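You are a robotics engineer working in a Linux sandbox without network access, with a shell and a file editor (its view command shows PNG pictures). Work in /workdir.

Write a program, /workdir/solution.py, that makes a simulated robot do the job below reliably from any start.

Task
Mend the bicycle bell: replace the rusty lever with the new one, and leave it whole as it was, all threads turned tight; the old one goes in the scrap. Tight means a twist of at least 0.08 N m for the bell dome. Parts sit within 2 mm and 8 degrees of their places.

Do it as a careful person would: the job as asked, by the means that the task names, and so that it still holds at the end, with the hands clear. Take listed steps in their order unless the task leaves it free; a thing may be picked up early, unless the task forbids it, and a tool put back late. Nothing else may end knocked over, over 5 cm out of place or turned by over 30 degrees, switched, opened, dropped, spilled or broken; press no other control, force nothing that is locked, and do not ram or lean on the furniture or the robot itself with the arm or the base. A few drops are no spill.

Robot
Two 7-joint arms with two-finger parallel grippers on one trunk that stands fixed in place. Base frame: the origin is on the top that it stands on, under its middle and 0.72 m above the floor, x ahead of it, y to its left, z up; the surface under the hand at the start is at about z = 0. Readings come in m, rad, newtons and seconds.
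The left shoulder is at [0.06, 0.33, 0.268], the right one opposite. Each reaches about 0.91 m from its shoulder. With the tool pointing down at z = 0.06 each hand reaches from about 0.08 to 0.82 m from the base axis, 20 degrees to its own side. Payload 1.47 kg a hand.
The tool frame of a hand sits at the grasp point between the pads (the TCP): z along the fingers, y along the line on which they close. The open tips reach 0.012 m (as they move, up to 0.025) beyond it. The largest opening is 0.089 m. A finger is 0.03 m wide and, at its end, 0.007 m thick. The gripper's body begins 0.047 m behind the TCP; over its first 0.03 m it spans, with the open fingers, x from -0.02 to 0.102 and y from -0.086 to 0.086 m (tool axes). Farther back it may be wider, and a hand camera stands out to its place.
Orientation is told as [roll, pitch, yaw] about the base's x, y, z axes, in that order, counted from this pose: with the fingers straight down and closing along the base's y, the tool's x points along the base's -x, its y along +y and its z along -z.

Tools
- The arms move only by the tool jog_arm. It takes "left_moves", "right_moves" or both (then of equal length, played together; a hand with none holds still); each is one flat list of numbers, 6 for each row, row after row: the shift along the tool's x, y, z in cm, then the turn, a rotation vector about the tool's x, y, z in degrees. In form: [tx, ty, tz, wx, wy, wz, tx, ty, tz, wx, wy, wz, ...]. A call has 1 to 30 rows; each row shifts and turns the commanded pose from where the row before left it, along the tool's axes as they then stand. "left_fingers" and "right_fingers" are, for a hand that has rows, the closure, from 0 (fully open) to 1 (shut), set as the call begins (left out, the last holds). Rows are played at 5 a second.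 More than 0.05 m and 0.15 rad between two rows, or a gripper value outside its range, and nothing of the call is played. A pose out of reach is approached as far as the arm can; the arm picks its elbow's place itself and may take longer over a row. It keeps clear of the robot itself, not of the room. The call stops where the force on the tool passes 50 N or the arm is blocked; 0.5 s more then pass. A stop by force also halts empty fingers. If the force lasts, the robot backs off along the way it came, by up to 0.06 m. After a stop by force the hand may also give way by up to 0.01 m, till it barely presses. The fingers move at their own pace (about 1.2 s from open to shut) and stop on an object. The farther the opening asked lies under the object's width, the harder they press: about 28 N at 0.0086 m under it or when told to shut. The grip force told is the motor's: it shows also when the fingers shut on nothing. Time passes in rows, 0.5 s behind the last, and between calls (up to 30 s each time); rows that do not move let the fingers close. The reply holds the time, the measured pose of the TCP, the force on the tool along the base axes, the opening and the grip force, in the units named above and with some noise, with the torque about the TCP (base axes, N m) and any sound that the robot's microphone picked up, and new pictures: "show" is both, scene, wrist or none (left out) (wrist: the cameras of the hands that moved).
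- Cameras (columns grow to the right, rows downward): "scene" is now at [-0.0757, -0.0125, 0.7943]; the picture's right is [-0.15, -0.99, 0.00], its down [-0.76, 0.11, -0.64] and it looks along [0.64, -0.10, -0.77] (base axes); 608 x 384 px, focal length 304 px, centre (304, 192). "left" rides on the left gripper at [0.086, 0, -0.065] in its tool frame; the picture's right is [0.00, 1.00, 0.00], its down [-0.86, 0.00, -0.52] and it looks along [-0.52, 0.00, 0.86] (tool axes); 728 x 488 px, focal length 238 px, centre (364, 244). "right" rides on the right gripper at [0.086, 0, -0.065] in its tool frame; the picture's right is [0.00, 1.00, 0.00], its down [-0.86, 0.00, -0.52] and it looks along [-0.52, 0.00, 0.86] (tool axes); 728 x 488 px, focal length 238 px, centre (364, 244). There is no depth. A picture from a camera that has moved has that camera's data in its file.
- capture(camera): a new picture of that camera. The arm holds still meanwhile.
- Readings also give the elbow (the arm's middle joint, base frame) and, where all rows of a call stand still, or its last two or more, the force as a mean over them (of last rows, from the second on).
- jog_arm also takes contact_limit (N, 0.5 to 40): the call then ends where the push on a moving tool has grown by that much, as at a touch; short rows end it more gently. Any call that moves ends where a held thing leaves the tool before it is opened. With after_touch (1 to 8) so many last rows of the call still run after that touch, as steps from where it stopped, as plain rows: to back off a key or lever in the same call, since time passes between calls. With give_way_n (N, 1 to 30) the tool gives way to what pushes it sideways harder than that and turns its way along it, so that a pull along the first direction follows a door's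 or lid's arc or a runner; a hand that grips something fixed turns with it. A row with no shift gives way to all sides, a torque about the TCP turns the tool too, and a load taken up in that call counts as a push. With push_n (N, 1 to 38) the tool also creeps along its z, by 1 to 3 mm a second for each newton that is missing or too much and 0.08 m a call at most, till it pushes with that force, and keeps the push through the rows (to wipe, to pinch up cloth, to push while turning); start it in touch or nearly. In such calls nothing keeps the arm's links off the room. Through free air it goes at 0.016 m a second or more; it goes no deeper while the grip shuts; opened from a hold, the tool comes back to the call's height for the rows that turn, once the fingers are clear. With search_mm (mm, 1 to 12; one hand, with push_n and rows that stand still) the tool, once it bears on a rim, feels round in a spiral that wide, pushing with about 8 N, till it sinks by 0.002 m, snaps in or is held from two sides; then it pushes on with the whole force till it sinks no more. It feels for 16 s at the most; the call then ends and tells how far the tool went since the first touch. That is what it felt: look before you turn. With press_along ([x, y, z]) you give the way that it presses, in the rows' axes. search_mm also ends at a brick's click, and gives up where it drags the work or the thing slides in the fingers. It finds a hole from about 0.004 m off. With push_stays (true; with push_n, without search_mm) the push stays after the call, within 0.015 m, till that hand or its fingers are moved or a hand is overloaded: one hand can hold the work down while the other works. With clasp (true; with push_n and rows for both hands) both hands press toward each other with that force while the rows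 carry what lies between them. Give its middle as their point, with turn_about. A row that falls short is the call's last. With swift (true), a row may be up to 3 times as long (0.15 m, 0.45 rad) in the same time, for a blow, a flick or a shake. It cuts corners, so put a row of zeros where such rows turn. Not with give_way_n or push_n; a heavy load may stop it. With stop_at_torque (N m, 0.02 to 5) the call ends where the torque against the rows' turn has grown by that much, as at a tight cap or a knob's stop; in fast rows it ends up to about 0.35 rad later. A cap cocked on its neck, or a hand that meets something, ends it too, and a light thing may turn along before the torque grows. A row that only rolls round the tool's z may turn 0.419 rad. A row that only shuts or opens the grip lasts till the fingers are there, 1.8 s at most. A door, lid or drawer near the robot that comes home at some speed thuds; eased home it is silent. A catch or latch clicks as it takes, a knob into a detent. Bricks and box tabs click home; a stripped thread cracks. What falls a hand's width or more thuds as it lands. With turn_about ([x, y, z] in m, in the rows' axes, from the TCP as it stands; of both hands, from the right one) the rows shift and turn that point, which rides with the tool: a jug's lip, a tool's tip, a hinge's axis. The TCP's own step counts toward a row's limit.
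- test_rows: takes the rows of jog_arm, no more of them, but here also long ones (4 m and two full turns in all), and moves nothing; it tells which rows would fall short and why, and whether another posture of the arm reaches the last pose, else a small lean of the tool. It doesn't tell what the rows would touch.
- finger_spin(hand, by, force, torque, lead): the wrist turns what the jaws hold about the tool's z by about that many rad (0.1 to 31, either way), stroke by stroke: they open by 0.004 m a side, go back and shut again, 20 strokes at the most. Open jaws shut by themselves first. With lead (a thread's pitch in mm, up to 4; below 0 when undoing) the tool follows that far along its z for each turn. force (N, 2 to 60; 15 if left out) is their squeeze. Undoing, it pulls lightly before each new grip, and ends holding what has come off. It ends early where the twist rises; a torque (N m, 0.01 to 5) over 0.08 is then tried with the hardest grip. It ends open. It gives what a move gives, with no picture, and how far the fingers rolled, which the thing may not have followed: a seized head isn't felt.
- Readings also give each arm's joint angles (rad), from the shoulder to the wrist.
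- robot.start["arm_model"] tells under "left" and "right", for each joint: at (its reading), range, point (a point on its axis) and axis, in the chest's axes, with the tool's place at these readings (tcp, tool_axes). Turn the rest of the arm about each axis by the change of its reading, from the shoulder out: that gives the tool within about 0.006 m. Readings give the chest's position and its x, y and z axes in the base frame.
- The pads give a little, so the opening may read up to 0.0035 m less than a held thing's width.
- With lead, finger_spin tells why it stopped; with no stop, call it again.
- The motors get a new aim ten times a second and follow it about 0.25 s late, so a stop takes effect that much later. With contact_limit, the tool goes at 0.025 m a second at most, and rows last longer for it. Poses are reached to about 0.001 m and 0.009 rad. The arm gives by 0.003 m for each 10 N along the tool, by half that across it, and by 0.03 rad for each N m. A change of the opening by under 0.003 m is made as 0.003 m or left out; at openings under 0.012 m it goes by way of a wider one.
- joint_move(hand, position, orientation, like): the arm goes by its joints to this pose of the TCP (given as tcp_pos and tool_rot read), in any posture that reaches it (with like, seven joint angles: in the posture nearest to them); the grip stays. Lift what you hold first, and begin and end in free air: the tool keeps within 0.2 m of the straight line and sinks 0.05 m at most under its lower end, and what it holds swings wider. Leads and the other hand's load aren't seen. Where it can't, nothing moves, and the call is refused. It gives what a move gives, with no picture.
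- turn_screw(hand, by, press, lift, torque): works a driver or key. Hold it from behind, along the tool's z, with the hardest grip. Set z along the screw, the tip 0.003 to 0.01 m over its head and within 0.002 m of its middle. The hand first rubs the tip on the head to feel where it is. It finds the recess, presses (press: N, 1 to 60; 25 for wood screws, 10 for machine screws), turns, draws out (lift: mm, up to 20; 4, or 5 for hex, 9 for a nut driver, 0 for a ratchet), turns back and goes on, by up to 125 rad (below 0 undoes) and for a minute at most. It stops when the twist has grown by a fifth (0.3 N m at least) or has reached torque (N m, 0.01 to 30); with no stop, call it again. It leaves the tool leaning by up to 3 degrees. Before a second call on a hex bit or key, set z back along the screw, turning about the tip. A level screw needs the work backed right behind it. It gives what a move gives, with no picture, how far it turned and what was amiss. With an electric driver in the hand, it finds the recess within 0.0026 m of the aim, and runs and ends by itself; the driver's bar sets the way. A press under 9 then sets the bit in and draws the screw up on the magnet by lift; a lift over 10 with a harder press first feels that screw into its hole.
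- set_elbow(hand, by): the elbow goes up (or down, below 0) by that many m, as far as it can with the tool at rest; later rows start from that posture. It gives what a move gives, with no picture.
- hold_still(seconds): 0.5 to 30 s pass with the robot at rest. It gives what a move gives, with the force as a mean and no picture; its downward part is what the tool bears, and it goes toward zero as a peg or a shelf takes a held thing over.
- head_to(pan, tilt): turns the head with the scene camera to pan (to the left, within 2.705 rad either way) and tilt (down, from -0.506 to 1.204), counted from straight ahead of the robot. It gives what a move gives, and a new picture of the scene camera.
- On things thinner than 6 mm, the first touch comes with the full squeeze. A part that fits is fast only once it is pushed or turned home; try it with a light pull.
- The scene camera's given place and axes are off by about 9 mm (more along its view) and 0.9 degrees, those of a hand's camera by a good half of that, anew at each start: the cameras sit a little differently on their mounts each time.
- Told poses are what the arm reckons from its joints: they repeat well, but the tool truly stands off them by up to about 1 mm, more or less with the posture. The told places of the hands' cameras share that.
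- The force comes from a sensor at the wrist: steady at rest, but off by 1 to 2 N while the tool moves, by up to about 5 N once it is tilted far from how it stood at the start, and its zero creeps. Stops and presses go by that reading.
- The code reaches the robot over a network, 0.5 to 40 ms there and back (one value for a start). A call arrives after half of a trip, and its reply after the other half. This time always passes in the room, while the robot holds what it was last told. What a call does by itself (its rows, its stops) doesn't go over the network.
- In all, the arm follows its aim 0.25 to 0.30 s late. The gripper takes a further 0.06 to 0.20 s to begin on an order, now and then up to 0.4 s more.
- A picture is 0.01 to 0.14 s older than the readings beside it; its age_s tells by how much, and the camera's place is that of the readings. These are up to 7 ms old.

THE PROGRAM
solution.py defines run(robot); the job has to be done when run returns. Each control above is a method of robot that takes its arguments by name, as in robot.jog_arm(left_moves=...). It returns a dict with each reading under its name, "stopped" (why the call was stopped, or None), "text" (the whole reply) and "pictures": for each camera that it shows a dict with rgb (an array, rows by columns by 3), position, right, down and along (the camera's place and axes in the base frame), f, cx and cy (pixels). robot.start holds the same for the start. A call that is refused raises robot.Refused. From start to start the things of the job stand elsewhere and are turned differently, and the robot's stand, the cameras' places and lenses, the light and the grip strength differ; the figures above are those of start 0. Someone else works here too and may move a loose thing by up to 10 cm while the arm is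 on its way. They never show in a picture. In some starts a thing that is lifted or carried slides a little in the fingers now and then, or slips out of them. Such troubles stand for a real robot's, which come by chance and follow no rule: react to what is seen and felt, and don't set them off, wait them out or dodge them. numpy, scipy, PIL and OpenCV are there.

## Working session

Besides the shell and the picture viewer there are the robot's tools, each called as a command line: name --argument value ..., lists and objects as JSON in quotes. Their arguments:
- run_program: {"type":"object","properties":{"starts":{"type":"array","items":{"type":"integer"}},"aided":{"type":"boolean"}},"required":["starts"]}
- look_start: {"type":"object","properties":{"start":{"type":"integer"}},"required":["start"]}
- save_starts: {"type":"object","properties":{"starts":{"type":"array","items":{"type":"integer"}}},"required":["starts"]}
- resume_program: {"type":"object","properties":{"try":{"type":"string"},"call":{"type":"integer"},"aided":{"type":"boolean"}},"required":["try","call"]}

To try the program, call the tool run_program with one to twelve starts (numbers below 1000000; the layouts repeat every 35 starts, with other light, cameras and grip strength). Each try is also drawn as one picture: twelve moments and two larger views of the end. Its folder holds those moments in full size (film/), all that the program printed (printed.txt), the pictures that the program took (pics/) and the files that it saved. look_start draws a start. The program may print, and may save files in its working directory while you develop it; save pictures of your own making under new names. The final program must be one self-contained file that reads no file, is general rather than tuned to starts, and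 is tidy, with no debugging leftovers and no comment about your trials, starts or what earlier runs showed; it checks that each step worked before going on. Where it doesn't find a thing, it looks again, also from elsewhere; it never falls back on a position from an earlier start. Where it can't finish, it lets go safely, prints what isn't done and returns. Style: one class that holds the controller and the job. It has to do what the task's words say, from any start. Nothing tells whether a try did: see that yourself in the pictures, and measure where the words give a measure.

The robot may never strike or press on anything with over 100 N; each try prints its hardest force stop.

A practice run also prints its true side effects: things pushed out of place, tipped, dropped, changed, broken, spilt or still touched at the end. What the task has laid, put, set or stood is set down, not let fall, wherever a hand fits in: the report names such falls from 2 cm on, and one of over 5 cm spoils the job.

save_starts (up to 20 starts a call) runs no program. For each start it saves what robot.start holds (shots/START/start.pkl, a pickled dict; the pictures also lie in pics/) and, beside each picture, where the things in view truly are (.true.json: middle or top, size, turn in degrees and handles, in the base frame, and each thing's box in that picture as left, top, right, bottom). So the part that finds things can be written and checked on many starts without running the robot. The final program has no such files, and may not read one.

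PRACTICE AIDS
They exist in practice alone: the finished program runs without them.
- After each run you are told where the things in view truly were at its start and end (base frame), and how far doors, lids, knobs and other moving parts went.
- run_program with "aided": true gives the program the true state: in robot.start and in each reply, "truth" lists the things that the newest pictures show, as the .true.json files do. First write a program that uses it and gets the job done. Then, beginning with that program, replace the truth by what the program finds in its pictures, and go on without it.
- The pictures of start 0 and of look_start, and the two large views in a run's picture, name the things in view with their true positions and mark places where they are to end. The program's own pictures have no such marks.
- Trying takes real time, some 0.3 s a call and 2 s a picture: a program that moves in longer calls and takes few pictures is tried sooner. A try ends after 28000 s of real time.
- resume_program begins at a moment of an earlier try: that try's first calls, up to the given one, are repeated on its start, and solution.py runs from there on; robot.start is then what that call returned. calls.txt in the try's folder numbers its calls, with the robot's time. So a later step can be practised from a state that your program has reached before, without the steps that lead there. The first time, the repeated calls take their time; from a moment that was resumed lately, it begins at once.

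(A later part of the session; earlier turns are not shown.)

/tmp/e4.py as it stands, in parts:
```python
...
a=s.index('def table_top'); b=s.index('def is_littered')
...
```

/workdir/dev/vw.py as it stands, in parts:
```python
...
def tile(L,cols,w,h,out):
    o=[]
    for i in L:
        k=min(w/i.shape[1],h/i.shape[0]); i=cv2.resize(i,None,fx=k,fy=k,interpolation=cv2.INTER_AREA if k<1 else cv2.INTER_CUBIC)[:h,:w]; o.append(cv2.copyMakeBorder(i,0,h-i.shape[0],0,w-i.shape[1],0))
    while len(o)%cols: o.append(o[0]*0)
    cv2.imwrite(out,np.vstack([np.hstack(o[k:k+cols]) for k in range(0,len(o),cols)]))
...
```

```bash
cd /workdir; sed -n 480,943p src/d_job.py
```

```text
        grips = [grip for grip, target in targets if arm_points(shoulder, target) is not None
                 and spare < to_polar(shoulder, target)[3] < 2 * np.pi - spare]
        if not grips:
            raise RuntimeError(f"the seat of the {name} is out of reach")
        return grips

    def has_missed(self, target):
        """Whether a grip has failed at this pose, or twice near it with the fingers closing the same way."""
        ways = [difference(target, miss) for miss in self.misses]
        alike = [miss for miss in self.misses
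                 if distance(target, miss) < 0.03 and abs(target[:3, 1] @ miss[:3, 1]) > np.cos(8 * DEG)]
        return len(alike) > 1 or any(np.linalg.norm(way[:3]) < 3 * MM and np.linalg.norm(way[3:]) < 10 * DEG
                                     for way in ways)

    def pinches_more(self, name, grip, target):
        """Whether the fingers would meet some other thing as they shut on a part."""
        points = np.concatenate([hand_points(opening) for opening in np.arange(grip.least, grip.opening, 0.01)])
        return any(gap(apply(target, points), *body, MM) < 0 for body in self.bodies(name))

    def close_on(self, name, grip):
        """Moves in over a part and grips it."""
        target = self.places[name] @ grip.tool
        self.slide(target @ shift(z=-0.03), opening=grip.opening)
        if not self.slide(target, 5 * MM, contact_limit=4) or difference(self.tool(), target)[2] < 1.5 * MM:
            before = self.force()
            self.stay(opening=grip.shut)
            if self.holds(grip) and (name in self.seated or np.linalg.norm(self.force() - before) < 8):
                return
        self.misses.append(target)
        raise RuntimeError(f"the fingers did not get hold of the {name}")

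    def take_up(self, name, grip):
        """Notes the gripped part as the load, centred between the fingers."""
        self.load, self.grip = name, grip
        self.held = inverse(self.tool()) @ self.places.pop(name)
        self.held[1, 3] = inverse(grip.tool)[1, 3]
        self.seated.discard(name)

    def pick(self, name, grips, turns=(np.eye(4),)):
        """Picks a loose part up with the first grip that gets at it, turned by one of the turns. Tells if one does."""
        for spin, grip in product(turns, grips):
            target = self.places[name] @ spin @ grip.tool
            if self.has_missed(target) or self.pinches_more(name, grip, target):
                continue
            if self.go(target @ BACK, grip.opening, target, name):
                self.places[name] = self.places[name] @ spin
                if not self.confirm(name):
                    raise RuntimeError(f"the {name} is not where it was")
                self.close_on(name, grip)
                self.take_up(name, grip)
                self.misses.append(target)              # till the part has come away
                if self.slide(self.tool() @ BACK, 5 * MM, contact_limit=10):
                    raise RuntimeError(f"the {name} does not come away")
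                self.misses.pop()
                return True
        return False

    def pick_loose(self, name):
        return self.pick(name, loose_grips(name, self.places[name]))

    def reach_seat(self, name):
        """Brings the open fingers over a part in the bell and measures how that is turned. Returns the grip."""
        for grip in sorted(self.good_grips(name), key=lambda grip: self.has_missed(self.places[name] @ grip.tool)):
            if self.go(shift(z=HOVER) @ self.places[name] @ grip.tool, grip.opening):
                if not self.confirm(name):
                    raise RuntimeError(f"the {name} is not seen in the bell")
                return grip
        raise RuntimeError(f"the hand does not get at the {name}")

    def lift_out(self, name):
        grip = self.reach_seat(name)
        self.close_on(name, grip)
        if name == "dome":
            self.unscrew(grip)
        self.take_up(name, grip)
        if self.rise(LIFT, 5 * MM, contact_limit=10):
            raise RuntimeError(f"the {name} does not come off")

    def drags(self, name):
        """Tool poses that press on a part, each with a shift into the open for which the hand has room."""
        middle = middle_of(SHAPES[name], self.places[name])[:2, 3]
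        ring = np.abs(np.linalg.norm(CELLS - middle, axis=-1) - 0.05) < CELL / 2
        roomiest = CELLS[ring][np.argsort(-self.room()[ring])[:12:3]]
        ways = [shift(*end - middle) for end in ([self.places["tray"][:2, 3]] if self.in_tray(name) else roomiest)]
        for target in presses(name, self.places[name]):
            if not self.has_missed(target) and self.clear([target], 0.0, True, name):
                free = [way for way in ways if self.clear(line(target, way @ target, 0.01), 0.0, True, name)]
                yield from ((target, way) for way in free[:1])

    def drag(self, name):
        """Presses the shut fingers on a part and draws it a little into the open. Tells whether they get at it."""
        for target, way in self.drags(name):
            if self.go(target @ BACK, 0.0, target, name):
                self.misses.append(target)
                idle = max(float(self.force()[2]), 0)      # what a leaning hand reads in free air
                press = {"push_n": idle + 3, "press_along": (-target[2, :3]).tolist()}
                self.slide(shift(z=3 * MM) @ target, 5 * MM, contact_limit=2)
                self.stay(8, **press)
                self.slide(way @ self.tool(), 3 * MM, **press)
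                self.slide(self.tool() @ BACK)
                if not self.confirm(name):
                    self.lost[name] = way @ self.lost[name]
                return True
        return False

    def fetch(self, name):
        """Moves a part that lies awkwardly to a handy spot, and as far upright as one grip allows.

        Where grips have failed, every third try is to drag it first.
        """
        tries = sum(distance(miss, self.places[name]) < 0.06 for miss in self.misses)
        means = (self.drag, self.pick_loose) if tries % 3 == 2 else (self.pick_loose, self.drag)
        if not any(move(name) for move in means):
            self.call_other_hand()
            if not any(move(name) for move in means):
                raise RuntimeError(f"neither hand gets at the {name}")
        if self.load:
            self.lay_down()
        if self.hand != self.main_hand:
            self.use(self.main_hand)

    def take(self, name):
        """Gets a part into the main hand, with a grip that fits it into the bell."""
        tilt = 0.0
        for _ in range(8):
            self.find_lost()
            if name in self.seated:
                self.lift_out(name)
                return
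            before, tilt = tilt, tilt_of(self.places[name])
            if tilt < 8 * DEG and self.pick(name, self.good_grips(name), spins(name)):
                return
            if min(tilt, abs(tilt - before)) < 8 * DEG:
                self.shun(self.places[name])
            self.fetch(name)
        raise RuntimeError(f"the {name} cannot be got into the hand as is needed")

    # ------------------------------------------------------------ putting down

    def let_go(self, place):
        """Opens the fingers, notes where the load stays, and draws the hand back."""
        name, self.load = self.load, None
        self.places[name] = place
        self.stay(opening=self.grip.opening)
        self.rise(0.01, 5 * MM)
        self.rise(HOVER - 0.01)

    def leave_on(self, level):
        """Lets go of the load where it touches a level. It counts as lost unless it is seen to stand right there."""
        name, place = self.load, self.tool() @ self.held
        upright = tilt_of(place) < 30 * DEG
        self.let_go(shift(*place[:2, 3], level) @ turn(z=yaw_of(place)) if upright else place)
        if not (upright and self.confirm(name) and distance(self.places[name], place) < 5 * MM):
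            self.lose(name)

    def resting(self, spot, twist, *lean):
        """The tool pose with this twist and lean that rests the load on a spot."""
        tool, solids = from_polar(self.shoulders[self.hand], *self.polar(spot)[:2], 0, twist, *lean), SHAPES[self.load]
        lowest = min(bottom_of(solids, tool @ self.held), apply(tool, hand_points(self.grip.width))[:, 2].min())
        return pose(spot[:3, 3] - [*middle_of(solids, tool @ self.held)[:2, 3], lowest]) @ tool

    def twists(self, across=False):
        """Twists of the hand, all round or only those at which it pitches across the arm's plane; the nearest first."""
        now = self.polar(self.tool())[3]
        twists = [90 * DEG, 270 * DEG] if across else (now + np.arange(8) * 45 * DEG) % (2 * np.pi)
        return sorted(twists, key=lambda twist: abs(twist - now))

    def is_cramped(self, spot):
        """Whether the main arm could not work over a spot, for want of reach or of room."""
        arm = arm_points(self.shoulders[self.main_hand], spot @ shift(z=0.02) @ DOWN)
        return arm is None or any(gap(arm, *body) < ARM_ROOM + 2 * MM for body in self.bodies())

    def shun(self, spot):
        self.bare[np.linalg.norm(CELLS - spot[:2, 3], axis=-1) < 0.02] = False

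    def room(self):
        """For each cell, how far the bare table goes round it."""
        return cv2.distanceTransform(self.bare.astype(np.uint8), cv2.DIST_L2, 5) * CELL

    def free_spots(self):
        """Places on the bare table with room around them, the handiest first."""
        spots = CELLS[::2, ::2][self.room()[::2, ::2] > 0.06]
        for name, place in self.places.items():
            spots = spots[np.linalg.norm(spots - place[:2, 3], axis=1) > (0.14 if name == "tray" else 0.085)]
        cost = np.linalg.norm(spots - self.places["stand"][:2, 3], axis=1)
        for hand in HANDS:
            radius = np.linalg.norm(spots - self.shoulders[hand][:2], axis=1)
            cost += 3 * np.abs(radius - np.clip(radius, 0.28, 0.62 if hand in (self.hand, self.main_hand) else None))
        return sorted((shift(*spot, self.level) for spot in spots[np.argsort(cost)[:480:3]]), key=self.is_cramped)[:80]

    def reach_spot(self):
        """Brings the load over a free spot, as upright as may be and handy for the next grip. Returns spot and pose.

        The hand leans far only across the arm's plane, where the wrist has the most room.
        """
        best, good = setting_pitch(self.load, self.held, self.grip.width)[0], self.good_grips(self.load)[0].tool
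        for pitch, spot in product((best, 0.8 * best, 0.5 * best, 0.0), self.free_spots()):
            across = abs(pitch) > 20 * DEG or tilt_of(DOWN @ turn(y=pitch) @ self.held) > 20 * DEG
            for twist in self.twists(across):
                target = self.resting(spot, twist, 0, pitch)
                handy = 40 * DEG < to_polar(self.shoulders[self.main_hand], target @ self.held @ good)[3] < 320 * DEG
                way = self.tipping(target)
                roomy = not way.any() or self.clear([shift(z=7 * MM) @ pose(way) @ target], self.width())
                if (handy or across) and roomy and self.go(shift(z=LIFT) @ target, goal=target):
                    return spot, target
        raise RuntimeError(f"there is no free spot for the {self.load}")

    def tipping(self, tool):
        """The level shift that tips the load over from a tool pose; nil unless it is the dome and leans far."""
        place = tool @ self.held
        if self.load == "dome" and 35 * DEG < tilt_of(place) < 85 * DEG:
            return place[:3, 2] * [-0.06, -0.06, 0] / np.sin(tilt_of(place))
        return np.zeros(3)

    def tip_over(self):
        """Presses the rim of the leaning dome on the table and draws it along, which turns it between the fingers."""
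        start, way = self.tool(), self.tipping(self.tool())
        for _ in range(6):
            if way.any() and self.tool()[2, 3] > start[2, 3] - 5 * MM:
                self.slide(pose(way / 6) @ self.tool(), 1 * MM, push_n=9, press_along=(-start[2, :3]).tolist())

    def lay_down(self):
        """Sets the load down on the table."""
        spot, target = self.reach_spot()
        for _ in range(4):
            view = self.look()
            if not self.has_slid(view):
                if not is_littered(view, spot, [self.carried()]):
                    break
                self.shun(spot)
            spot, target = self.reach_spot()
        self.touch_down(target, 5 * MM, 6 * MM)
        self.tip_over()
        self.leave_on(self.level)

    # ------------------------------------------------------------ the thread

    def wind_back(self, grip, angle):
        """Lets go of the dome and turns the hand to the start of a stroke."""
        start = self.seats["dome"] @ turn(z=angle) @ grip.tool
        self.spin(wrap(yaw_of(start) - yaw_of(self.tool())), opening=grip.opening)
        if np.linalg.norm(difference(self.tool(), start)[:3]) > 0.7 * MM:
            self.slide(start)

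    def stroke(self, grip, angle, step=22.5 * DEG, **options):
        """Grips the dome and turns it. Tells whether the robot stopped on the way."""
        stopped = self.spin(angle, step, opening=grip.shut, **options)
        if not self.holds(grip):
            raise RuntimeError("the fingers do not hold the dome")
        return stopped

    def unscrew(self, grip):
        """Turns the dome stroke by stroke till a light pull lifts it. If it has caught, it is run in a little first.

        The strokes are counted, so that it can end turned as it was.
        """
        for count in range(40):
            self.wind_back(grip, -STROKE)
            self.stroke(grip, 2 * STROKE)
            if abs(self.torque()) > CAUGHT:
                self.wind_back(grip, STROKE)
                self.stroke(grip, -STROKE, 7.5 * DEG, stop_at_torque=0.06)
            elif not self.rise(4 * MM, 1.1 * MM, contact_limit=2.5):
                self.places["dome"] = self.tool() @ inverse(grip.tool) @ turn(z=(2 * count + 1) * STROKE + RESERVE)
                return
        raise RuntimeError("the dome does not come off")

    def screw_on(self, grip):
        """Turns the dome down its thread till it is tight."""
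        for count in range(30):
            self.wind_back(grip, STROKE)
            press = {} if count else {"push_n": 3}
            if self.stroke(grip, -2 * STROKE, 7.5 * DEG, stop_at_torque=0.06, **press) and self.tighten(grip):
                return
        raise RuntimeError("the dome does not get tight")

    def tighten(self, grip):
        """Turns the dome on in small steps till the torque is well over what is asked. Tells whether it got there."""
        self.wind_back(grip, STROKE)
        rest = [self.torque()]
        for _ in range(2):
            self.stay()
            rest.append(self.torque())
        torques = [0.0]
        for _ in range(25):
            self.stroke(grip, -2 * DEG, 2 * DEG)
            torques.append(self.torque() - np.mean(rest))
            if np.mean(torques[-2:]) > TIGHT:
                return True
        return False

    # ------------------------------------------------------------ the steps of the job

    def set_aside(self, name):
        """Takes a part out of the bell and stands it on the table."""
        if not self.stands(name):
            self.take(name)
            self.lay_down()
        if not self.stands(name):
            raise RuntimeError(f"the {name} does not stand where it was put")

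    def reach_tray(self):
        """Brings the load over the tray, leaning out if that is far. Returns the pose that rests it there."""
        spot = self.places["tray"] @ shift(z=TRAY_FLOOR)
        pitch = setting_pitch(self.load, self.held, self.grip.width)[0]
        for lean, extra, twist in product((0, 15, 25, 35, 45), (pitch, 0.0), self.twists()):
            target = self.resting(spot, twist, *outward(lean * DEG, twist) + [0, extra])
            if self.go(shift(z=HOVER) @ target, goal=target):
                return target
        raise RuntimeError("the hand does not reach the tray")

    def scrap(self, name):
        """Sets a part down in the tray. If it has fallen in, it is set down anew, as far as the fingers get at it."""
        for drags_left in (2, 1, 0):
            if name in self.seated or self.pick_loose(name) or not self.in_tray(name):
                break
            if not (drags_left and self.drag(name)):
                return
            self.find_lost()
        if not self.load:
            self.take(name)
        target, before = self.reach_tray(), self.places["tray"]
        if not self.confirm("tray"):
            raise RuntimeError("the tray is not where it was")
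        self.touch_down(pose(self.places["tray"][:3, 3] - before[:3, 3]) @ target, 6 * MM, 6 * MM)
        self.rise(1.5 * MM)
        self.leave_on(self.level + TRAY_FLOOR)
        self.find_lost()
        if not self.in_tray(name):
            raise RuntimeError(f"the {name} is not in the tray")

    def slip_on(self, name, seat):
        """Lowers the load over its pin till it sits."""
        target = seat @ inverse(self.held)
        down = (inverse(target)[:3, :3] @ [0, 0, -1]).tolist()
        self.slide(shift(z=PARTS[name].pin + 5 * MM) @ target, 5 * MM)
        self.slide(shift(z=-1 * MM) @ target, 1 * MM, contact_limit=1.5)
        for feel, slack in ((False, 1.3 * MM), (False, 2.5 * MM), (True, 1.3 * MM), (False, 2.5 * MM)):
            height = self.tool()[2, 3] - target[2, 3]
            if feel and height > PARTS[name].pin - 3 * MM:
                self.stay(5, push_n=5, search_mm=3, press_along=down)
            else:
                self.stay(min(8 + int(max(height, 0) / 1.3 / MM), 30), push_n=4, give_way_n=1, press_along=down)
            slack = 4 * MM if name == "dome" else slack
            if self.tool()[2, 3] - target[2, 3] > slack and self.has_slid(self.look()):
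                target = seat @ inverse(self.held)
            if self.carried()[1][2, 3] - seat[2, 3] < slack:
                if distance(self.carried()[1], seat) < 4 * MM:
                    return
                break
        raise RuntimeError(f"the {name} does not go onto its pin")

    def bring_in(self, name):
        """Takes a part and lowers it into its seat, where it stays in the fingers."""
        self.take(name)
        self.measure_load(self.look())
        if not self.go(shift(z=LIFT) @ self.seats[name] @ inverse(self.held)):
            raise RuntimeError(f"the hand does not get the {name} to the bell")
        view = self.look()
        self.measure_load(view)
        self.slip_on(name, self.measure_seat(name, view))

    def leave_in_seat(self, name):
        self.seated.add(name)
        self.let_go(self.seats[name])
        if not self.confirm(name):
            raise RuntimeError(f"the {name} is not seen in its seat")

    def install(self, name):
        """Puts a part on its pin, unless it is all the way down on that already."""
        if name not in self.seated or self.places[name][2, 3] > self.seats[name][2, 3] + MM:
            self.bring_in(name)
            self.leave_in_seat(name)

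    def straighten(self, name):
        """Checks how a part in the bell is turned, and turns it to its place if it is off."""
        self.install(name)
        for _ in range(3):
            grip = self.reach_seat(name)
            if abs(difference(self.seats[name], self.places[name])[5]) < 3 * DEG:
                return
            self.close_on(name, grip)
            self.take_up(name, grip)
            self.jog(self.rows(line(self.tool(), self.seats[name] @ inverse(self.held), 1 * MM, 0.03)))
            self.leave_in_seat(name)
        raise RuntimeError(f"the {name} does not stay straight")

    def screw_down(self, name):
        """Checks the works, puts the dome on, turns it tight, and feels that it sits as low as it did at first."""
        self.set_aside(name)
        self.straighten("new lever")
        self.straighten("striker")
        self.bring_in(name)
        self.load, self.places[name] = None, self.seats[name]
        self.seated.add(name)
        self.screw_on(self.grip)
        self.stay(opening=self.grip.opening)
        self.rise(HOVER)
        if self.feel_dome() > 1.3 * MM:
            raise RuntimeError("the dome sits too high")

    # ------------------------------------------------------------ the job, and its mishaps

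    def withdraw(self):
        """Draws the hand up out of what it was doing. Tells whether it was held back."""
        if not self.load:
            self.stay(opening=min(self.width() + PLAY, WIDEST))
        height = np.clip(self.level + 0.16 - self.tool()[2, 3], 0, LIFT if self.load else HOVER)
        return self.rise(height, 5 * MM, contact_limit=10)

    def recover(self, name):
        """Empties the hand after a mishap with a part, and stops trusting in where that is."""
        if not self.load:
            self.lose(name)
        if self.withdraw() and self.load:
            self.let_go(self.tool() @ self.held)
            self.lose(name)
        if self.load:
            self.lay_down()
        if "stand" in self.places:
            self.use(self.main_hand)

    def persist(self, step, *names):
        """Does a step, after each mishap anew. Tells whether it worked in the end."""
        for attempt in range(ATTEMPTS):
            try:
                if attempt:
                    self.recover(names[0])
                if step != self.survey:
                    self.find_lost()
                step(*names)
                return True
            except Exception as mishap:
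                print(f"Mishap: {mishap}.")
        return False

    def give_up(self):
        """Sets down what the hand holds, right where it is, and takes the hand away."""
        try:
            if self.load:
                self.touch_down(shift(z=self.level - bottom_of(*self.carried())) @ self.tool(), 6 * MM, 6 * MM)
                self.let_go(self.tool() @ self.held)
            self.withdraw()
        except (RuntimeError, self.robot.Refused) as mishap:
            print(f"Mishap: {mishap}.")

    def mend(self):
        steps = [("find the bell, the {} and the {}", self.survey, "tray", "new lever"),
                 *(("take the {} off", self.set_aside, name) for name in ("dome", "striker", "gear")),
                 ("put the {} in the scrap", self.scrap, "rusty lever"),
                 *(("fit the {}", self.install, name) for name in ("new lever", "gear", "striker")),
                 ("screw the {} on tight", self.screw_down, "dome"),
                 ("set the {} straight", self.straighten, "new lever")]
        for index, (_, step, *names) in enumerate(steps):
            if not self.persist(step, *names):
                self.give_up()
                print("Not done:", "; ".join(text.format(*names) for text, _, *names in steps[index:]))
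                return
        self.rise(0.1)
        print("The bell is mended and the rusty lever is in the scrap.")


def run(robot):
    BellMender(robot).mend()
```

```bash
cd /workdir; cat src/a_geometry.py; cat dev/vw.py; cat dev/ed.py; cat build.sh; cat dev/debug.py
```

```text
"""Mends a bicycle bell: opens it, swaps the rusty lever for the new one and closes it tight again.

The things are known by their shapes and found by fitting these to the pictures. Poses are 4 x 4
matrices in the base frame; lengths are in m, but shapes and grips are written down in mm.
"""
from collections import namedtuple
from itertools import product
from types import SimpleNamespace

import cv2
import numpy as np
from scipy.spatial import ConvexHull
from scipy.spatial.transform import Rotation

MM = 0.001
DEG = np.pi / 180


# ---------------------------------------------------------------- poses

def pose(position=(0, 0, 0), rotation=None):
    matrix = np.eye(4)
    matrix[:3, 3] = position
    if rotation is not None:
        matrix[:3, :3] = rotation
    return matrix


def shift(x=0.0, y=0.0, z=0.0):
    return pose((x, y, z))


def turn(x=0.0, y=0.0, z=0.0):
    return pose(rotation=Rotation.from_rotvec([x, y, z]).as_matrix())


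def at(x=0.0, y=0.0, z=0.0, yaw=0.0):
    """An upright pose from mm and degrees."""
    return shift(x * MM, y * MM, z * MM) @ turn(z=yaw * DEG)


def nudge(numbers):
    """A pose from a shift and a rotation vector."""
    return shift(*numbers[:3]) @ turn(*numbers[3:6])


def inverse(matrix):
    return np.linalg.inv(matrix)


def apply(matrix, points):
    return np.asarray(points) @ matrix[:3, :3].T + matrix[:3, 3]


def difference(a, b):
    """The shift and the rotation vector, in the axes of pose a, that lead to pose b."""
    step = inverse(a) @ b
    return np.append(step[:3, 3], Rotation.from_matrix(step[:3, :3]).as_rotvec())


def distance(a, b):
    """How far two poses are apart, seen from above."""
    return np.linalg.norm(a[:2, 3] - b[:2, 3])


def yaw_of(matrix):
    return np.arctan2(matrix[1, 0], matrix[0, 0])


def tilt_of(matrix):
    return np.arccos(np.clip(matrix[2, 2], -1, 1))


def lean_of(axis):
    """The shortest turn from straight up to a unit vector, as a rotation vector."""
    heading = np.arctan2(axis[1], axis[0])
    return np.arccos(np.clip(axis[2], -1, 1)) * np.array([-np.sin(heading), np.cos(heading), 0])


def wrap(angle, period=2 * np.pi):
    return (angle + period / 2) % period - period / 2


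def line(start, end, step, angle=0.14):
    """Poses along the straight way between two poses, without the first."""
    way = difference(start, end)
    count = int(np.ceil(max(np.linalg.norm(way[:3]) / step, np.linalg.norm(way[3:]) / angle, 1e-6)))
    return [start @ nudge(way * k / count) for k in range(1, count + 1)]


DOWN = turn(y=np.pi)


# ---------------------------------------------------------------- shapes

Solid = namedtuple("Solid", "colour corners planes")


def solid(colour, corners, place=np.eye(4)):
    """A convex piece of one colour."""
    corners = apply(place, np.array(corners, float) * MM)
    return Solid(colour, corners, np.unique(ConvexHull(corners).equations.round(7), axis=0))


def box(xs, ys, zs):
    return list(product(xs, ys, zs))


# Applied to the eight corners of a box, this gives points all over it.
FILL = np.array([np.prod(box((1 - a, a), (1 - b, b), (1 - c, c)), axis=1)
                 for a, b, c in product(np.linspace(0, 1, 6), repeat=3)])


def block(xs, ys, zs, bevel):
    """Corners of a box with bevelled edges."""
    inner = [(low + bevel, high - bevel) for low, high in (xs, ys, zs)]
    return box(xs, inner[1], inner[2]) + box(inner[0], ys, inner[2]) + box(inner[0], inner[1], zs)


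def lathe(profile, x=0.0, y=0.0):
    """Corners of a body of revolution about an upright axis, from (radius, height) pairs."""
    angles = np.linspace(0, 2 * np.pi, 36 if profile[0][0] > 8 else 20, endpoint=False)
    return [(x + r * np.cos(a), y + r * np.sin(a), z) for r, z in profile for a in angles]


def disc(radius, bottom, top, x=0.0, y=0.0):
    return lathe([(radius, bottom), (radius, top)], x, y)


def rod(radius, start, end, height):
    """Corners of a level cylinder along x."""
    return [(z, y, x + height) for x, y, z in disc(radius, start, end)]


def corners_of(solids):
    return np.concatenate([piece.corners for piece in solids])


def middle_of(solids, place):
    """Upright axes in the middle of a body."""
    corners = apply(place, corners_of(solids))
    return pose((corners.min(0) + corners.max(0)) / 2)


def bottom_of(solids, place):
    return apply(place, corners_of(solids))[:, 2].min()


def stances(solids, up, level, step=15):
    """The poses, turned by so many degrees each, in which a body rests on a level with one of its directions up."""
    rest = turn(*-lean_of(np.divide(up, np.linalg.norm(up))))
    return [shift(z=level - bottom_of(solids, rest)) @ at(yaw=yaw) @ rest for yaw in range(0, 360, step)]


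def entry(piece, origin, rays):
    """How far along each ray a solid begins; infinite where the ray misses it."""
    height = piece.planes[:, :3] @ origin + piece.planes[:, 3]
    slope = rays @ piece.planes[:, :3].T
    reach = -height / np.where(np.abs(slope) < 1e-12, 1e-12, slope)
    near = np.where(slope < 0, reach, 0).max(1)
    far = np.where(slope >= 0, reach, np.inf).min(1)
    return np.where(near < far, near, np.inf)


def gap(points, solids, place, far=0.1):
    """A lower bound of the distance between some points and a body, told up to far."""
    local, least = apply(inverse(place), points), far
    for piece in solids:
        near = ((local > piece.corners.min(0) - far) & (local < piece.corners.max(0) + far)).all(1)
        least = (local[near] @ piece.planes[:, :3].T + piece.planes[:, 3]).max(1).min(initial=least)
    return least


def lever(pad, top, sides):
    """A lever about its pivot, with the thumb pad along x. Its top may look unlike its sides."""
    pieces = [solid(pad, block((18.2, 36), (-3.45, 3.45), (0, 14), 1.25))]
    for colour, arm, hub in ((sides, (0, 2.45), (0, 6.05)), (top, (2.45, 2.5), (6.05, 6.1))):
        pieces += [solid(colour, disc(4.95, *hub)), solid(colour, box((0, 20), (-3.5, 3.5), arm)),
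                   solid(colour, box((0,), (-3, 3), arm) + box((22.3,), (-4.7, 4.7), arm), at(yaw=135))]
    return pieces + [solid("steel", disc(2.1, 6.1, 6.15))]


def pin(height, place):
    return solid("chrome", lathe([(2, 0), (2, height - 1), (1.1, height)]), place)


# The places of the parts in the stand.
POST, PIVOT, AXLE = at(z=66), at(-9.06, -17.13, 66, -110), at(15.28, -3.18, 66, 164)
CAP = at(z=71.3, yaw=-110)

DOME = lathe([(29, 0), (29, 10), (27.5, 13.9), (22, 20.5), (12, 24.8), (2, 25.3)])
RACK = [solid("red", box((-68, 68), (-34, 34), (0, 5.8))),
        solid("red", box((-63.5, -48.7), (-16.6, 16.6), (3, 53.8))),
        solid("red", box((48.7, 63.5), (-16.6, 16.6), (3, 53.8))),
        solid("steel", rod(11.1, -81, 64, 38.7)),
        solid("black", rod(15, 64, 150, 38.7))]
BASE = [solid("steel", disc(28.25, -0.5, 0), POST),
        solid("steel", box((0, 22.9), (-10.4, 10.4), (-0.5, 0)), PIVOT),
        pin(25.1, POST), pin(8, PIVOT), pin(10.4, AXLE)]
TRAY_WALLS = [box((55,), (-43, 43), (0, 24)) + box((52,), (-48, 48), (0, 24)),
              box((-48, 48), (50,), (0, 24)) + box((-53, 53), (47,), (0, 24))]

# The first solid of each thing has the colour by which it is looked for.
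SHAPES = {
    "stand": RACK + BASE,
    "bell": [solid("gold", DOME, CAP), *RACK, *BASE],
    "dome": [solid("gold", DOME)],
    "striker": [solid("black", box((-21.9, 21.9), (-4.95, 4.95), (13.6, 16.4))),
                solid("gold", disc(5.6, 16.7, 18.35, 16.1)),
                solid("gold", disc(5.6, 16.7, 18.35, -16.1)),
                solid("black", disc(5.6, 13.6, 17.3)),
                solid("hole", disc(2.1, 17.3, 17.35)),
                solid("black", disc(4.9, 0, 13.6))],
    "gear": [solid("cream", disc(10.6, 6, 8.5)),
             solid("cream", disc(4.45, 0, 12.1)),
             solid("hole", disc(2.1, 12.1, 12.15)),
             solid("hole", disc(2.1, -0.05, 0))],
    "rusty lever": lever("rust", "rust", "rust"),
    "new lever": lever("blue", "chrome", "steel"),
    "tray": [solid("gold", box((-55, 55), (-43, 43), (0, 4)) + box((-48, 48), (-50, 50), (0, 4))),
             *(solid("gold", wall, at(yaw=yaw)) for wall, yaw in product(TRAY_WALLS, (0, 180)))],
    "leaflet": [solid("cream", FILL @ (box((-210, 210), (-97, 97), (4,)) + box((-210, 210), (55, 65), (265,))))],
}

# Room that is kept round the thin post, which could pass between the points that stand for the hand.
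GUARD = [solid("steel", disc(10, 66, 91))]
import sys, pickle, glob, os
src=''.join(open('/workdir/src/%s.py'%n).read() for n in ('a_geometry','b_vision','c_robot'))
exec(src, globals())
def loadv(run, n):
    d=glob.glob('/workdir/runs/%s'%run)[0]
    k=pickle.load(open('%s/v%03d.pkl'%(d,n),'rb')); rgb=cv2.imread('%s/v%03d.jpg'%(d,n))[...,::-1].astype(np.float32).copy()
    fingers=[solid('black',c) for c in [*finger_corners(k['width'],slack=1.0),PALM]]
    v=SimpleNamespace(rgb=rgb,masks=colour_masks(rgb),covers=[(fingers,k['tool'])] if k.get('tool') is not None else [],size=np.array(rgb.shape[1::-1]),n=n,**k)
    return v
def bodies(v, without=None): return [(SHAPES[n],p) for n,p in v.places.items() if n != without]
def draw(v,items,s=6,pad=14,others=(),lines=True,box_=None):
    A=[]; P=[]
    for so,T in items:
        P.append(project(v,apply(T,corners_of(so))))
        if lines: A.append(project(v,apply(T,outline(v,so,T,list(others))[0])))
    P=np.concatenate(P); x0,y0=np.maximum(P.min(0)-pad,0).astype(int); x1,y1=(P.max(0)+pad).astype(int)
    if box_ is not None: x0,y0,x1,y1=box_
    im=cv2.resize(v.rgb[y0:y1,x0:x1,::-1].astype('uint8'),None,fx=s,fy=s,interpolation=cv2.INTER_CUBIC)
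    for a in A:
        for x,y in (a-[x0,y0]+.5)*s-.5: cv2.circle(im,(int(round(x)),int(round(y))),1,(255,0,255),-1)
    return im
def tile(L,cols,w,h,out):
    o=[]
    for i in L:
        k=min(w/i.shape[1],h/i.shape[0]); i=cv2.resize(i,None,fx=k,fy=k,interpolation=cv2.INTER_AREA if k<1 else cv2.INTER_CUBIC)[:h,:w]; o.append(cv2.copyMakeBorder(i,0,h-i.shape[0],0,w-i.shape[1],0))
    while len(o)%cols: o.append(o[0]*0)
    cv2.imwrite(out,np.vstack([np.hstack(o[k:k+cols]) for k in range(0,len(o),cols)]))
def P(m):
    tilt=np.degrees(np.arccos(np.clip(abs(m[2,2]),-1,1)))
    return '(%.1f %.1f %.1f y%.1f t%.1f)'%(*(m[:3,3]*1000),np.degrees(yaw_of(m if m[2,2]>0 else m@DOWN)),tilt)
def N(v): return '['+' '.join('%5.1f'%x for x in np.array(v)*np.repeat([1000,1/DEG],3))+']'
M0=nudge(np.array([4.06,2.35,-1.61,.458,.089,.382])*np.repeat([MM,DEG],3))
def loadold(f,h='right'):
    k=pickle.load(open(f'/workdir/runs/{f}.pkl','rb')); l=k['last']
    tool=pose(l[h+'_tcp_pos'],Rotation.from_euler('xyz',l[h+'_tool_rot']).as_matrix())@DOWN
    v=view_of(k['pic'],tool,inverse(tool)@camera_of(k['pic'])@M0,[([solid('black',c) for c in finger_corners(l[h+'_grip_width'],slack=1.0)],tool)]); v.tool=tool; v.n=f; return v
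A,V,R,J='/workdir/src/a_geometry.py','/workdir/src/b_vision.py','/workdir/src/c_robot.py','/workdir/src/d_job.py'
def sub(f,a,b):
    s=open(f).read(); assert s.count(a)==1,(f,s.count(a),a); open(f,'w').write(s.replace(a,b))
#!/bin/sh
cd /workdir; cat src/a_geometry.py src/b_vision.py src/c_robot.py src/d_job.py > solution.py
[ "$1" = dev ] && cat dev/debug.py >> solution.py
[ -n "$2" ] && cat "$2" >> solution.py
python3 -m pyflakes solution.py 2>/dev/null; python3 -c "import ast;ast.parse(open('solution.py').read())"; wc -l solution.py


# ======== dev only
import pickle, time, traceback, functools
LOG = open('log.txt', 'w', buffering=1)
G = SimpleNamespace(truth={}, n=0, calls=0, depth=0, me=None, t=0, quiet=False)
CAP_CALLS = 1300
class Cap(BaseException): pass
def log(*a): print('%4d %6.1f' % (G.calls, G.t), ' ' * G.depth, *a, file=LOG)
def P(m):
    if m is None: return 'None'
    r = Rotation.from_matrix(m[:3, :3]); tilt = np.degrees(np.arccos(np.clip(abs(m[2, 2]), -1, 1)))
    return '(%.1f %.1f %.1f y%.1f t%.1f)' % (*(m[:3, 3] * 1000), np.degrees(yaw_of(m if m[2, 2] > 0 else m @ DOWN)), tilt)
def N(v): return '[' + ' '.join('%.1f' % x for x in np.array(v) * np.repeat([1000, 1 / DEG], 3)) + ']'
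TN = {'dome': 'bell dome', 'gear': 'double gear', 'tray': 'scrap', 'stand': 'bell dome'}
def TR(name):
    t = G.truth.get(TN.get(name, name))
    return '' if t is None else 'TRUE %s y%s t%s' % (t.get('centre'), t['yaw'], t.get('tilt'))
def ELB(o, h):
    a = arm_points(G.me.shoulders[h], pose(o[h + '_tcp_pos'], Rotation.from_euler('xyz', o[h + '_tool_rot']).as_matrix()) @ DOWN)
    return -1 if a is None else 1000 * np.linalg.norm(a[7] - o[h + '_elbow'])
class Spy:
    def __init__(s, r): s.r = r; s.start = r.start; s.Refused = r.Refused; s.note(r.start)
    def note(s, o):
        for t in (o.get('truth') or []) if not isinstance(o.get('truth'), dict) else o['truth'].get('things', []): s.one(t)
    def one(s, t):
        n = t['name']
        if n == 'leaflet' and t['yaw'] == 180 or 'centre' not in t: return
        o = G.truth.get(n); G.truth[n] = t; m = G.me
        if o and m and n != TN.get(m.load, m.load):
            d = np.linalg.norm(np.subtract(o['centre'], t['centre'])); a = abs(wrap(o['yaw'] - t['yaw'], 360))
            if (d > .0025 or a > 2.5 or abs(o['tilt'] - t['tilt']) > 3) and not (n == 'bell dome' and d < .004): log('  MOVED', n, o['centre'], o['yaw'], o['tilt'], '->', t['centre'], t['yaw'], t['tilt'])
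    def __getattr__(s, k):
        def f(**a):
            G.calls += 1
            if G.calls > CAP_CALLS: raise Cap('too many calls')
            try: o = getattr(s.r, k)(**a)
            except s.r.Refused as e: log('REFUSED', k, e); raise
            s.note(o); G.t = o.get('time', G.t); h = G.me.hand
            if k == 'test_rows':
                if 'every row is in reach' not in o['text']: log('  ~', o['text'][:200].replace('\n', ' '))
            elif k not in ('capture', 'head_to'):
                extra = [x.replace('the force on the tool', 'F') for x in o['text'].split('\n') if not x.startswith(('left', 'right', 'time', 'chest', 'head'))]
                n = len(a.get(h + '_moves', [])) // 6
                log('  .', h[0], k[:5], n, {x: (round(y, 2) if isinstance(y, float) else y) for x, y in a.items() if not x.endswith('moves') and x not in ('press_along', 'like', 'position', 'orientation', 'hand')} or '',
                    P(pose(o[h + '_tcp_pos'], Rotation.from_euler('xyz', o[h + '_tool_rot']).as_matrix())), 'F', np.round(o[h + '_ft_force'], 1), 'Tz', o[h + '_ft_torque'][2], 'w%.1f' % (o[h + '_grip_width'] * 1000), 'el %.0f' % ELB(o, h), (' '.join(extra))[:230], TR(G.me.load) if G.me.load else '')
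            return o
        return f
_fit = fit
NOM = pose((.086, 0, -.065), Rotation.from_matrix(np.array([[0, 1, 0], [-.857, 0, -.515], [-.515, 0, .857]]).T).as_matrix())
def fit(views, solids, place, spread, *a, **k):
    o = _fit(views, solids, place, spread, *a, **k); mount = k.get('mount')
    if len(views) == 1 and any(solids is SHAPES[n] for n in ('bell', 'stand')) or G.quiet: return o
    name = [n for n, s in SHAPES.items() if s is solids] or ['base']
    log('  fit', name[0], 'v%d' % getattr(views[-1], 'n', -1), 'share %.2f' % o[1], P(o[0]), 'moved', N(difference(place, o[0])), '' if mount is None else 'mount ' + N(difference(NOM, o[2])), TR(name[0]))
    return o
_recognise = recognise
def recognise(views, solids, *a, **k):
    G.quiet = True
    try: o = _recognise(views, solids, *a, **k)
    finally: G.quiet = False
    log('  recognise', [v.n for v in views], '%.2f' % o[0], P(o[1])); return o
_clues = BellMender.clues
def clues(self, name, *a):
    o = _clues(self, name, *a); u = []
    for c in o:
        if all(distance(c[1], x[1]) > .04 for x in u): u.append(c)
    log('  clues', name, *['%.2f%s' % (c[0], P(c[1])) for c in u[:3]], TR(name)); return o
BellMender.clues = clues
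_litter = is_littered
def is_littered(*a):
    o = _litter(*a)
    if o: log('  LITTERED')
    return o
_look = BellMender.look
def look(self):
    v = _look(self); v.n = G.n; G.n += 1
    cv2.imwrite('v%03d.jpg' % v.n, v.rgb[..., ::-1].astype("uint8"), [cv2.IMWRITE_JPEG_QUALITY, 97, cv2.IMWRITE_JPEG_SAMPLING_FACTOR, cv2.IMWRITE_JPEG_SAMPLING_FACTOR_444])
    pickle.dump(dict(carrier=v.carrier, mount=self.mounts[self.hand], elbow=self.state[self.hand + '_elbow'], camera=v.camera, focal=v.focal, centre=v.centre, tool=self.tool(), width=self.width(), places=dict(self.places), load=self.load, held=self.held, truth=dict(G.truth), level=self.level, hand=self.hand, seated=set(self.seated)), open('v%03d.pkl' % v.n, 'wb'))
    pickle.dump({k: x for k, x in self.__dict__.items() if k not in ('robot', 'state', 'grip')} | {'grip': self.grip and tuple(self.grip), 'state': {k: x for k, x in self.state.items() if k not in ('pictures', 'truth')}}, open('m%04d.pkl' % G.calls, 'wb'))
    log('  look v%d' % v.n); return v
BellMender.look = look
def traced(name):
    f = getattr(BellMender, name)
    @functools.wraps(f)
    def g(self, *a, **k):
        log(name.upper(), *[x for x in a if isinstance(x, (str, float, int))]); G.depth += 1
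        try:
            h0 = self.held
            o = f(self, *a, **k)
            if name == 'has_slid' and o: log('slid by', N(difference(h0, self.held)), TR(self.load))
            if name == 'inspect' and o: log('is at', P(self.places[a[0]]), 'tilt %.0f' % (tilt_of(self.places[a[0]]) / DEG), 'mid', P(middle_of(SHAPES[a[0]], self.places[a[0]])), a[0] in self.seated, TR(a[0]))
            if isinstance(o, (bool, float, np.bool_, np.floating)): log('->', name, o)
            if name == 'survey':
                for n, p in self.places.items(): log('place', n, P(p), TR(n))
            if name == 'slip_on': log('seat error', N(difference(a[1], self.tool() @ self.held)))
            if name == 'measure_load': log('held vs grip', N(difference(inverse(self.grip.tool), self.held)))
            return o
        except RuntimeError as e: log('RAISE', name, e); raise
        except Exception as e: log('BUG', name, traceback.format_exc(limit=-2)); print('BUG', name, repr(e)); raise
        finally: G.depth -= 1
    setattr(BellMender, name, g)
for _n in 'survey find_bell use feel_dome locate search inspect confirm has_slid measure_load close_on let_go pick lay_down tip_over reach_spot reach_tray drag fetch take reach_seat unscrew screw_on tighten slip_on install straighten set_aside scrap screw_down recover give_up look_with_head'.split():
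    if hasattr(BellMender, _n): traced(_n)
_init = BellMender.__init__
def init(self, robot): G.me = self; _init(self, robot)
BellMender.__init__ = init
_run = run
def run(robot):
    t0 = time.time()
    try: _run(Spy(robot))
    except (Exception, Cap) as e: log('CRASH', traceback.format_exc()); print('CRASH', repr(e))
    log('END real %.0f s cpu %.0f' % (time.time() - t0, time.process_time()))

def restored(robot, run, call):
    r = Spy(robot); d = pickle.load(open('/workdir/runs/%s/m%04d.pkl' % (run, call), 'rb'))
    m = BellMender.__new__(BellMender); G.me = m; m.__dict__.update(d); m.robot = r; m.grip = d['grip'] and Grip(*d['grip']); G.calls = call
    return m

import sys as _sys
COV = set()
def _line(frame, event, arg):
    if event == 'line': COV.add(frame.f_lineno)
    return _line
_run2 = run
def run(robot):
    _sys.settrace(lambda frame, event, arg: _line if frame.f_code.co_filename.endswith('solution.py') and frame.f_code.co_firstlineno > 500 and frame.f_code.co_name[0] != '<' else None)
    try: _run2(robot)
    finally: _sys.settrace(None); pickle.dump(COV, open('cov.pkl', 'wb'))
```

```bash
cd /workdir; cat dev/hulls2.py; ls runs | tail -30; ls runs/100_start506 | head -5; ls runs | wc -l; df -h . | tail -1
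```

```text
exec(open('/workdir/dev/vw.py').read())
from scipy.spatial import HalfspaceIntersection
import collections
from multiprocessing import Pool
D=np.array([(np.cos(a),np.sin(a)) for a in np.arange(8)*np.pi/4])
def one(d):
    f=sorted(glob.glob(d+'/m0[01]*.pkl'))
    if len(f)<10 or not os.path.exists(d+'/v000.jpg') or int(f[0][-8:-4])>15: return
    m=pickle.load(open(f[9],'rb')); st=m['places']['stand']; s=st[:2,3]
    vs=[loadv(os.path.basename(d),n) for n in range(4)]
    out=[]
    for E in (m['table_edges'],table_edges(vs,st,[(.06,.33),(.06,-.33)])):
        try: out.append((HalfspaceIntersection(E,s*.9+np.array([.02,0])).intersections@D.T).max(0))
        except Exception: out.append(np.zeros(8))
    return '%.2f,%.2f'%tuple(s),os.path.basename(d),out
ds=[d for d in sorted(glob.glob('runs/*_start*')) if int(os.path.basename(d)[:3])>=63]
res=collections.defaultdict(list)
for r in Pool(4).map(one,ds):
    if r: res[r[0]].append(r)
for k,L in res.items():
    A=np.array([l[2] for l in L]); med=np.median(A[:,0],0); print(k,len(L),med.round(2))
    for l in L:
        e=np.round((np.array(l[2])-med)*100).astype(int)
        if e[0].max()>4 or e[1].max()>3 or (e[1]-np.minimum(e[0],0)).min()<-5: print('  ',l[1],*e[0],'|',*e[1])
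098_start490
098_start491
098_start492
098_start493
098_start494
098_start495
098_start496
098_start497
098_start498
098_start499
098_start500
098_start501
099_start502
099_start503
099_start504
099_start505
099_start506
099_start507
099_start508
099_start509
099_start510
099_start511
099_start512
099_start513
100_start496
100_start506
100_start509
100_start513
101_start506
102_start506
calls.txt
cov.pkl
film
film.png
log.txt
388
/dev/vda        252G   18G   64G  23% /
```

```bash
cd /workdir; python3 - <<'E'
exec(open('dev/vw.py').read())
L=[cv2.imread('runs/100_start506/v%03d.jpg'%n) for n in (0,1,2,3,17,54)]
tile(L,3,520,350,'/tmp/a.png')
E
```

```text
(no output)
```

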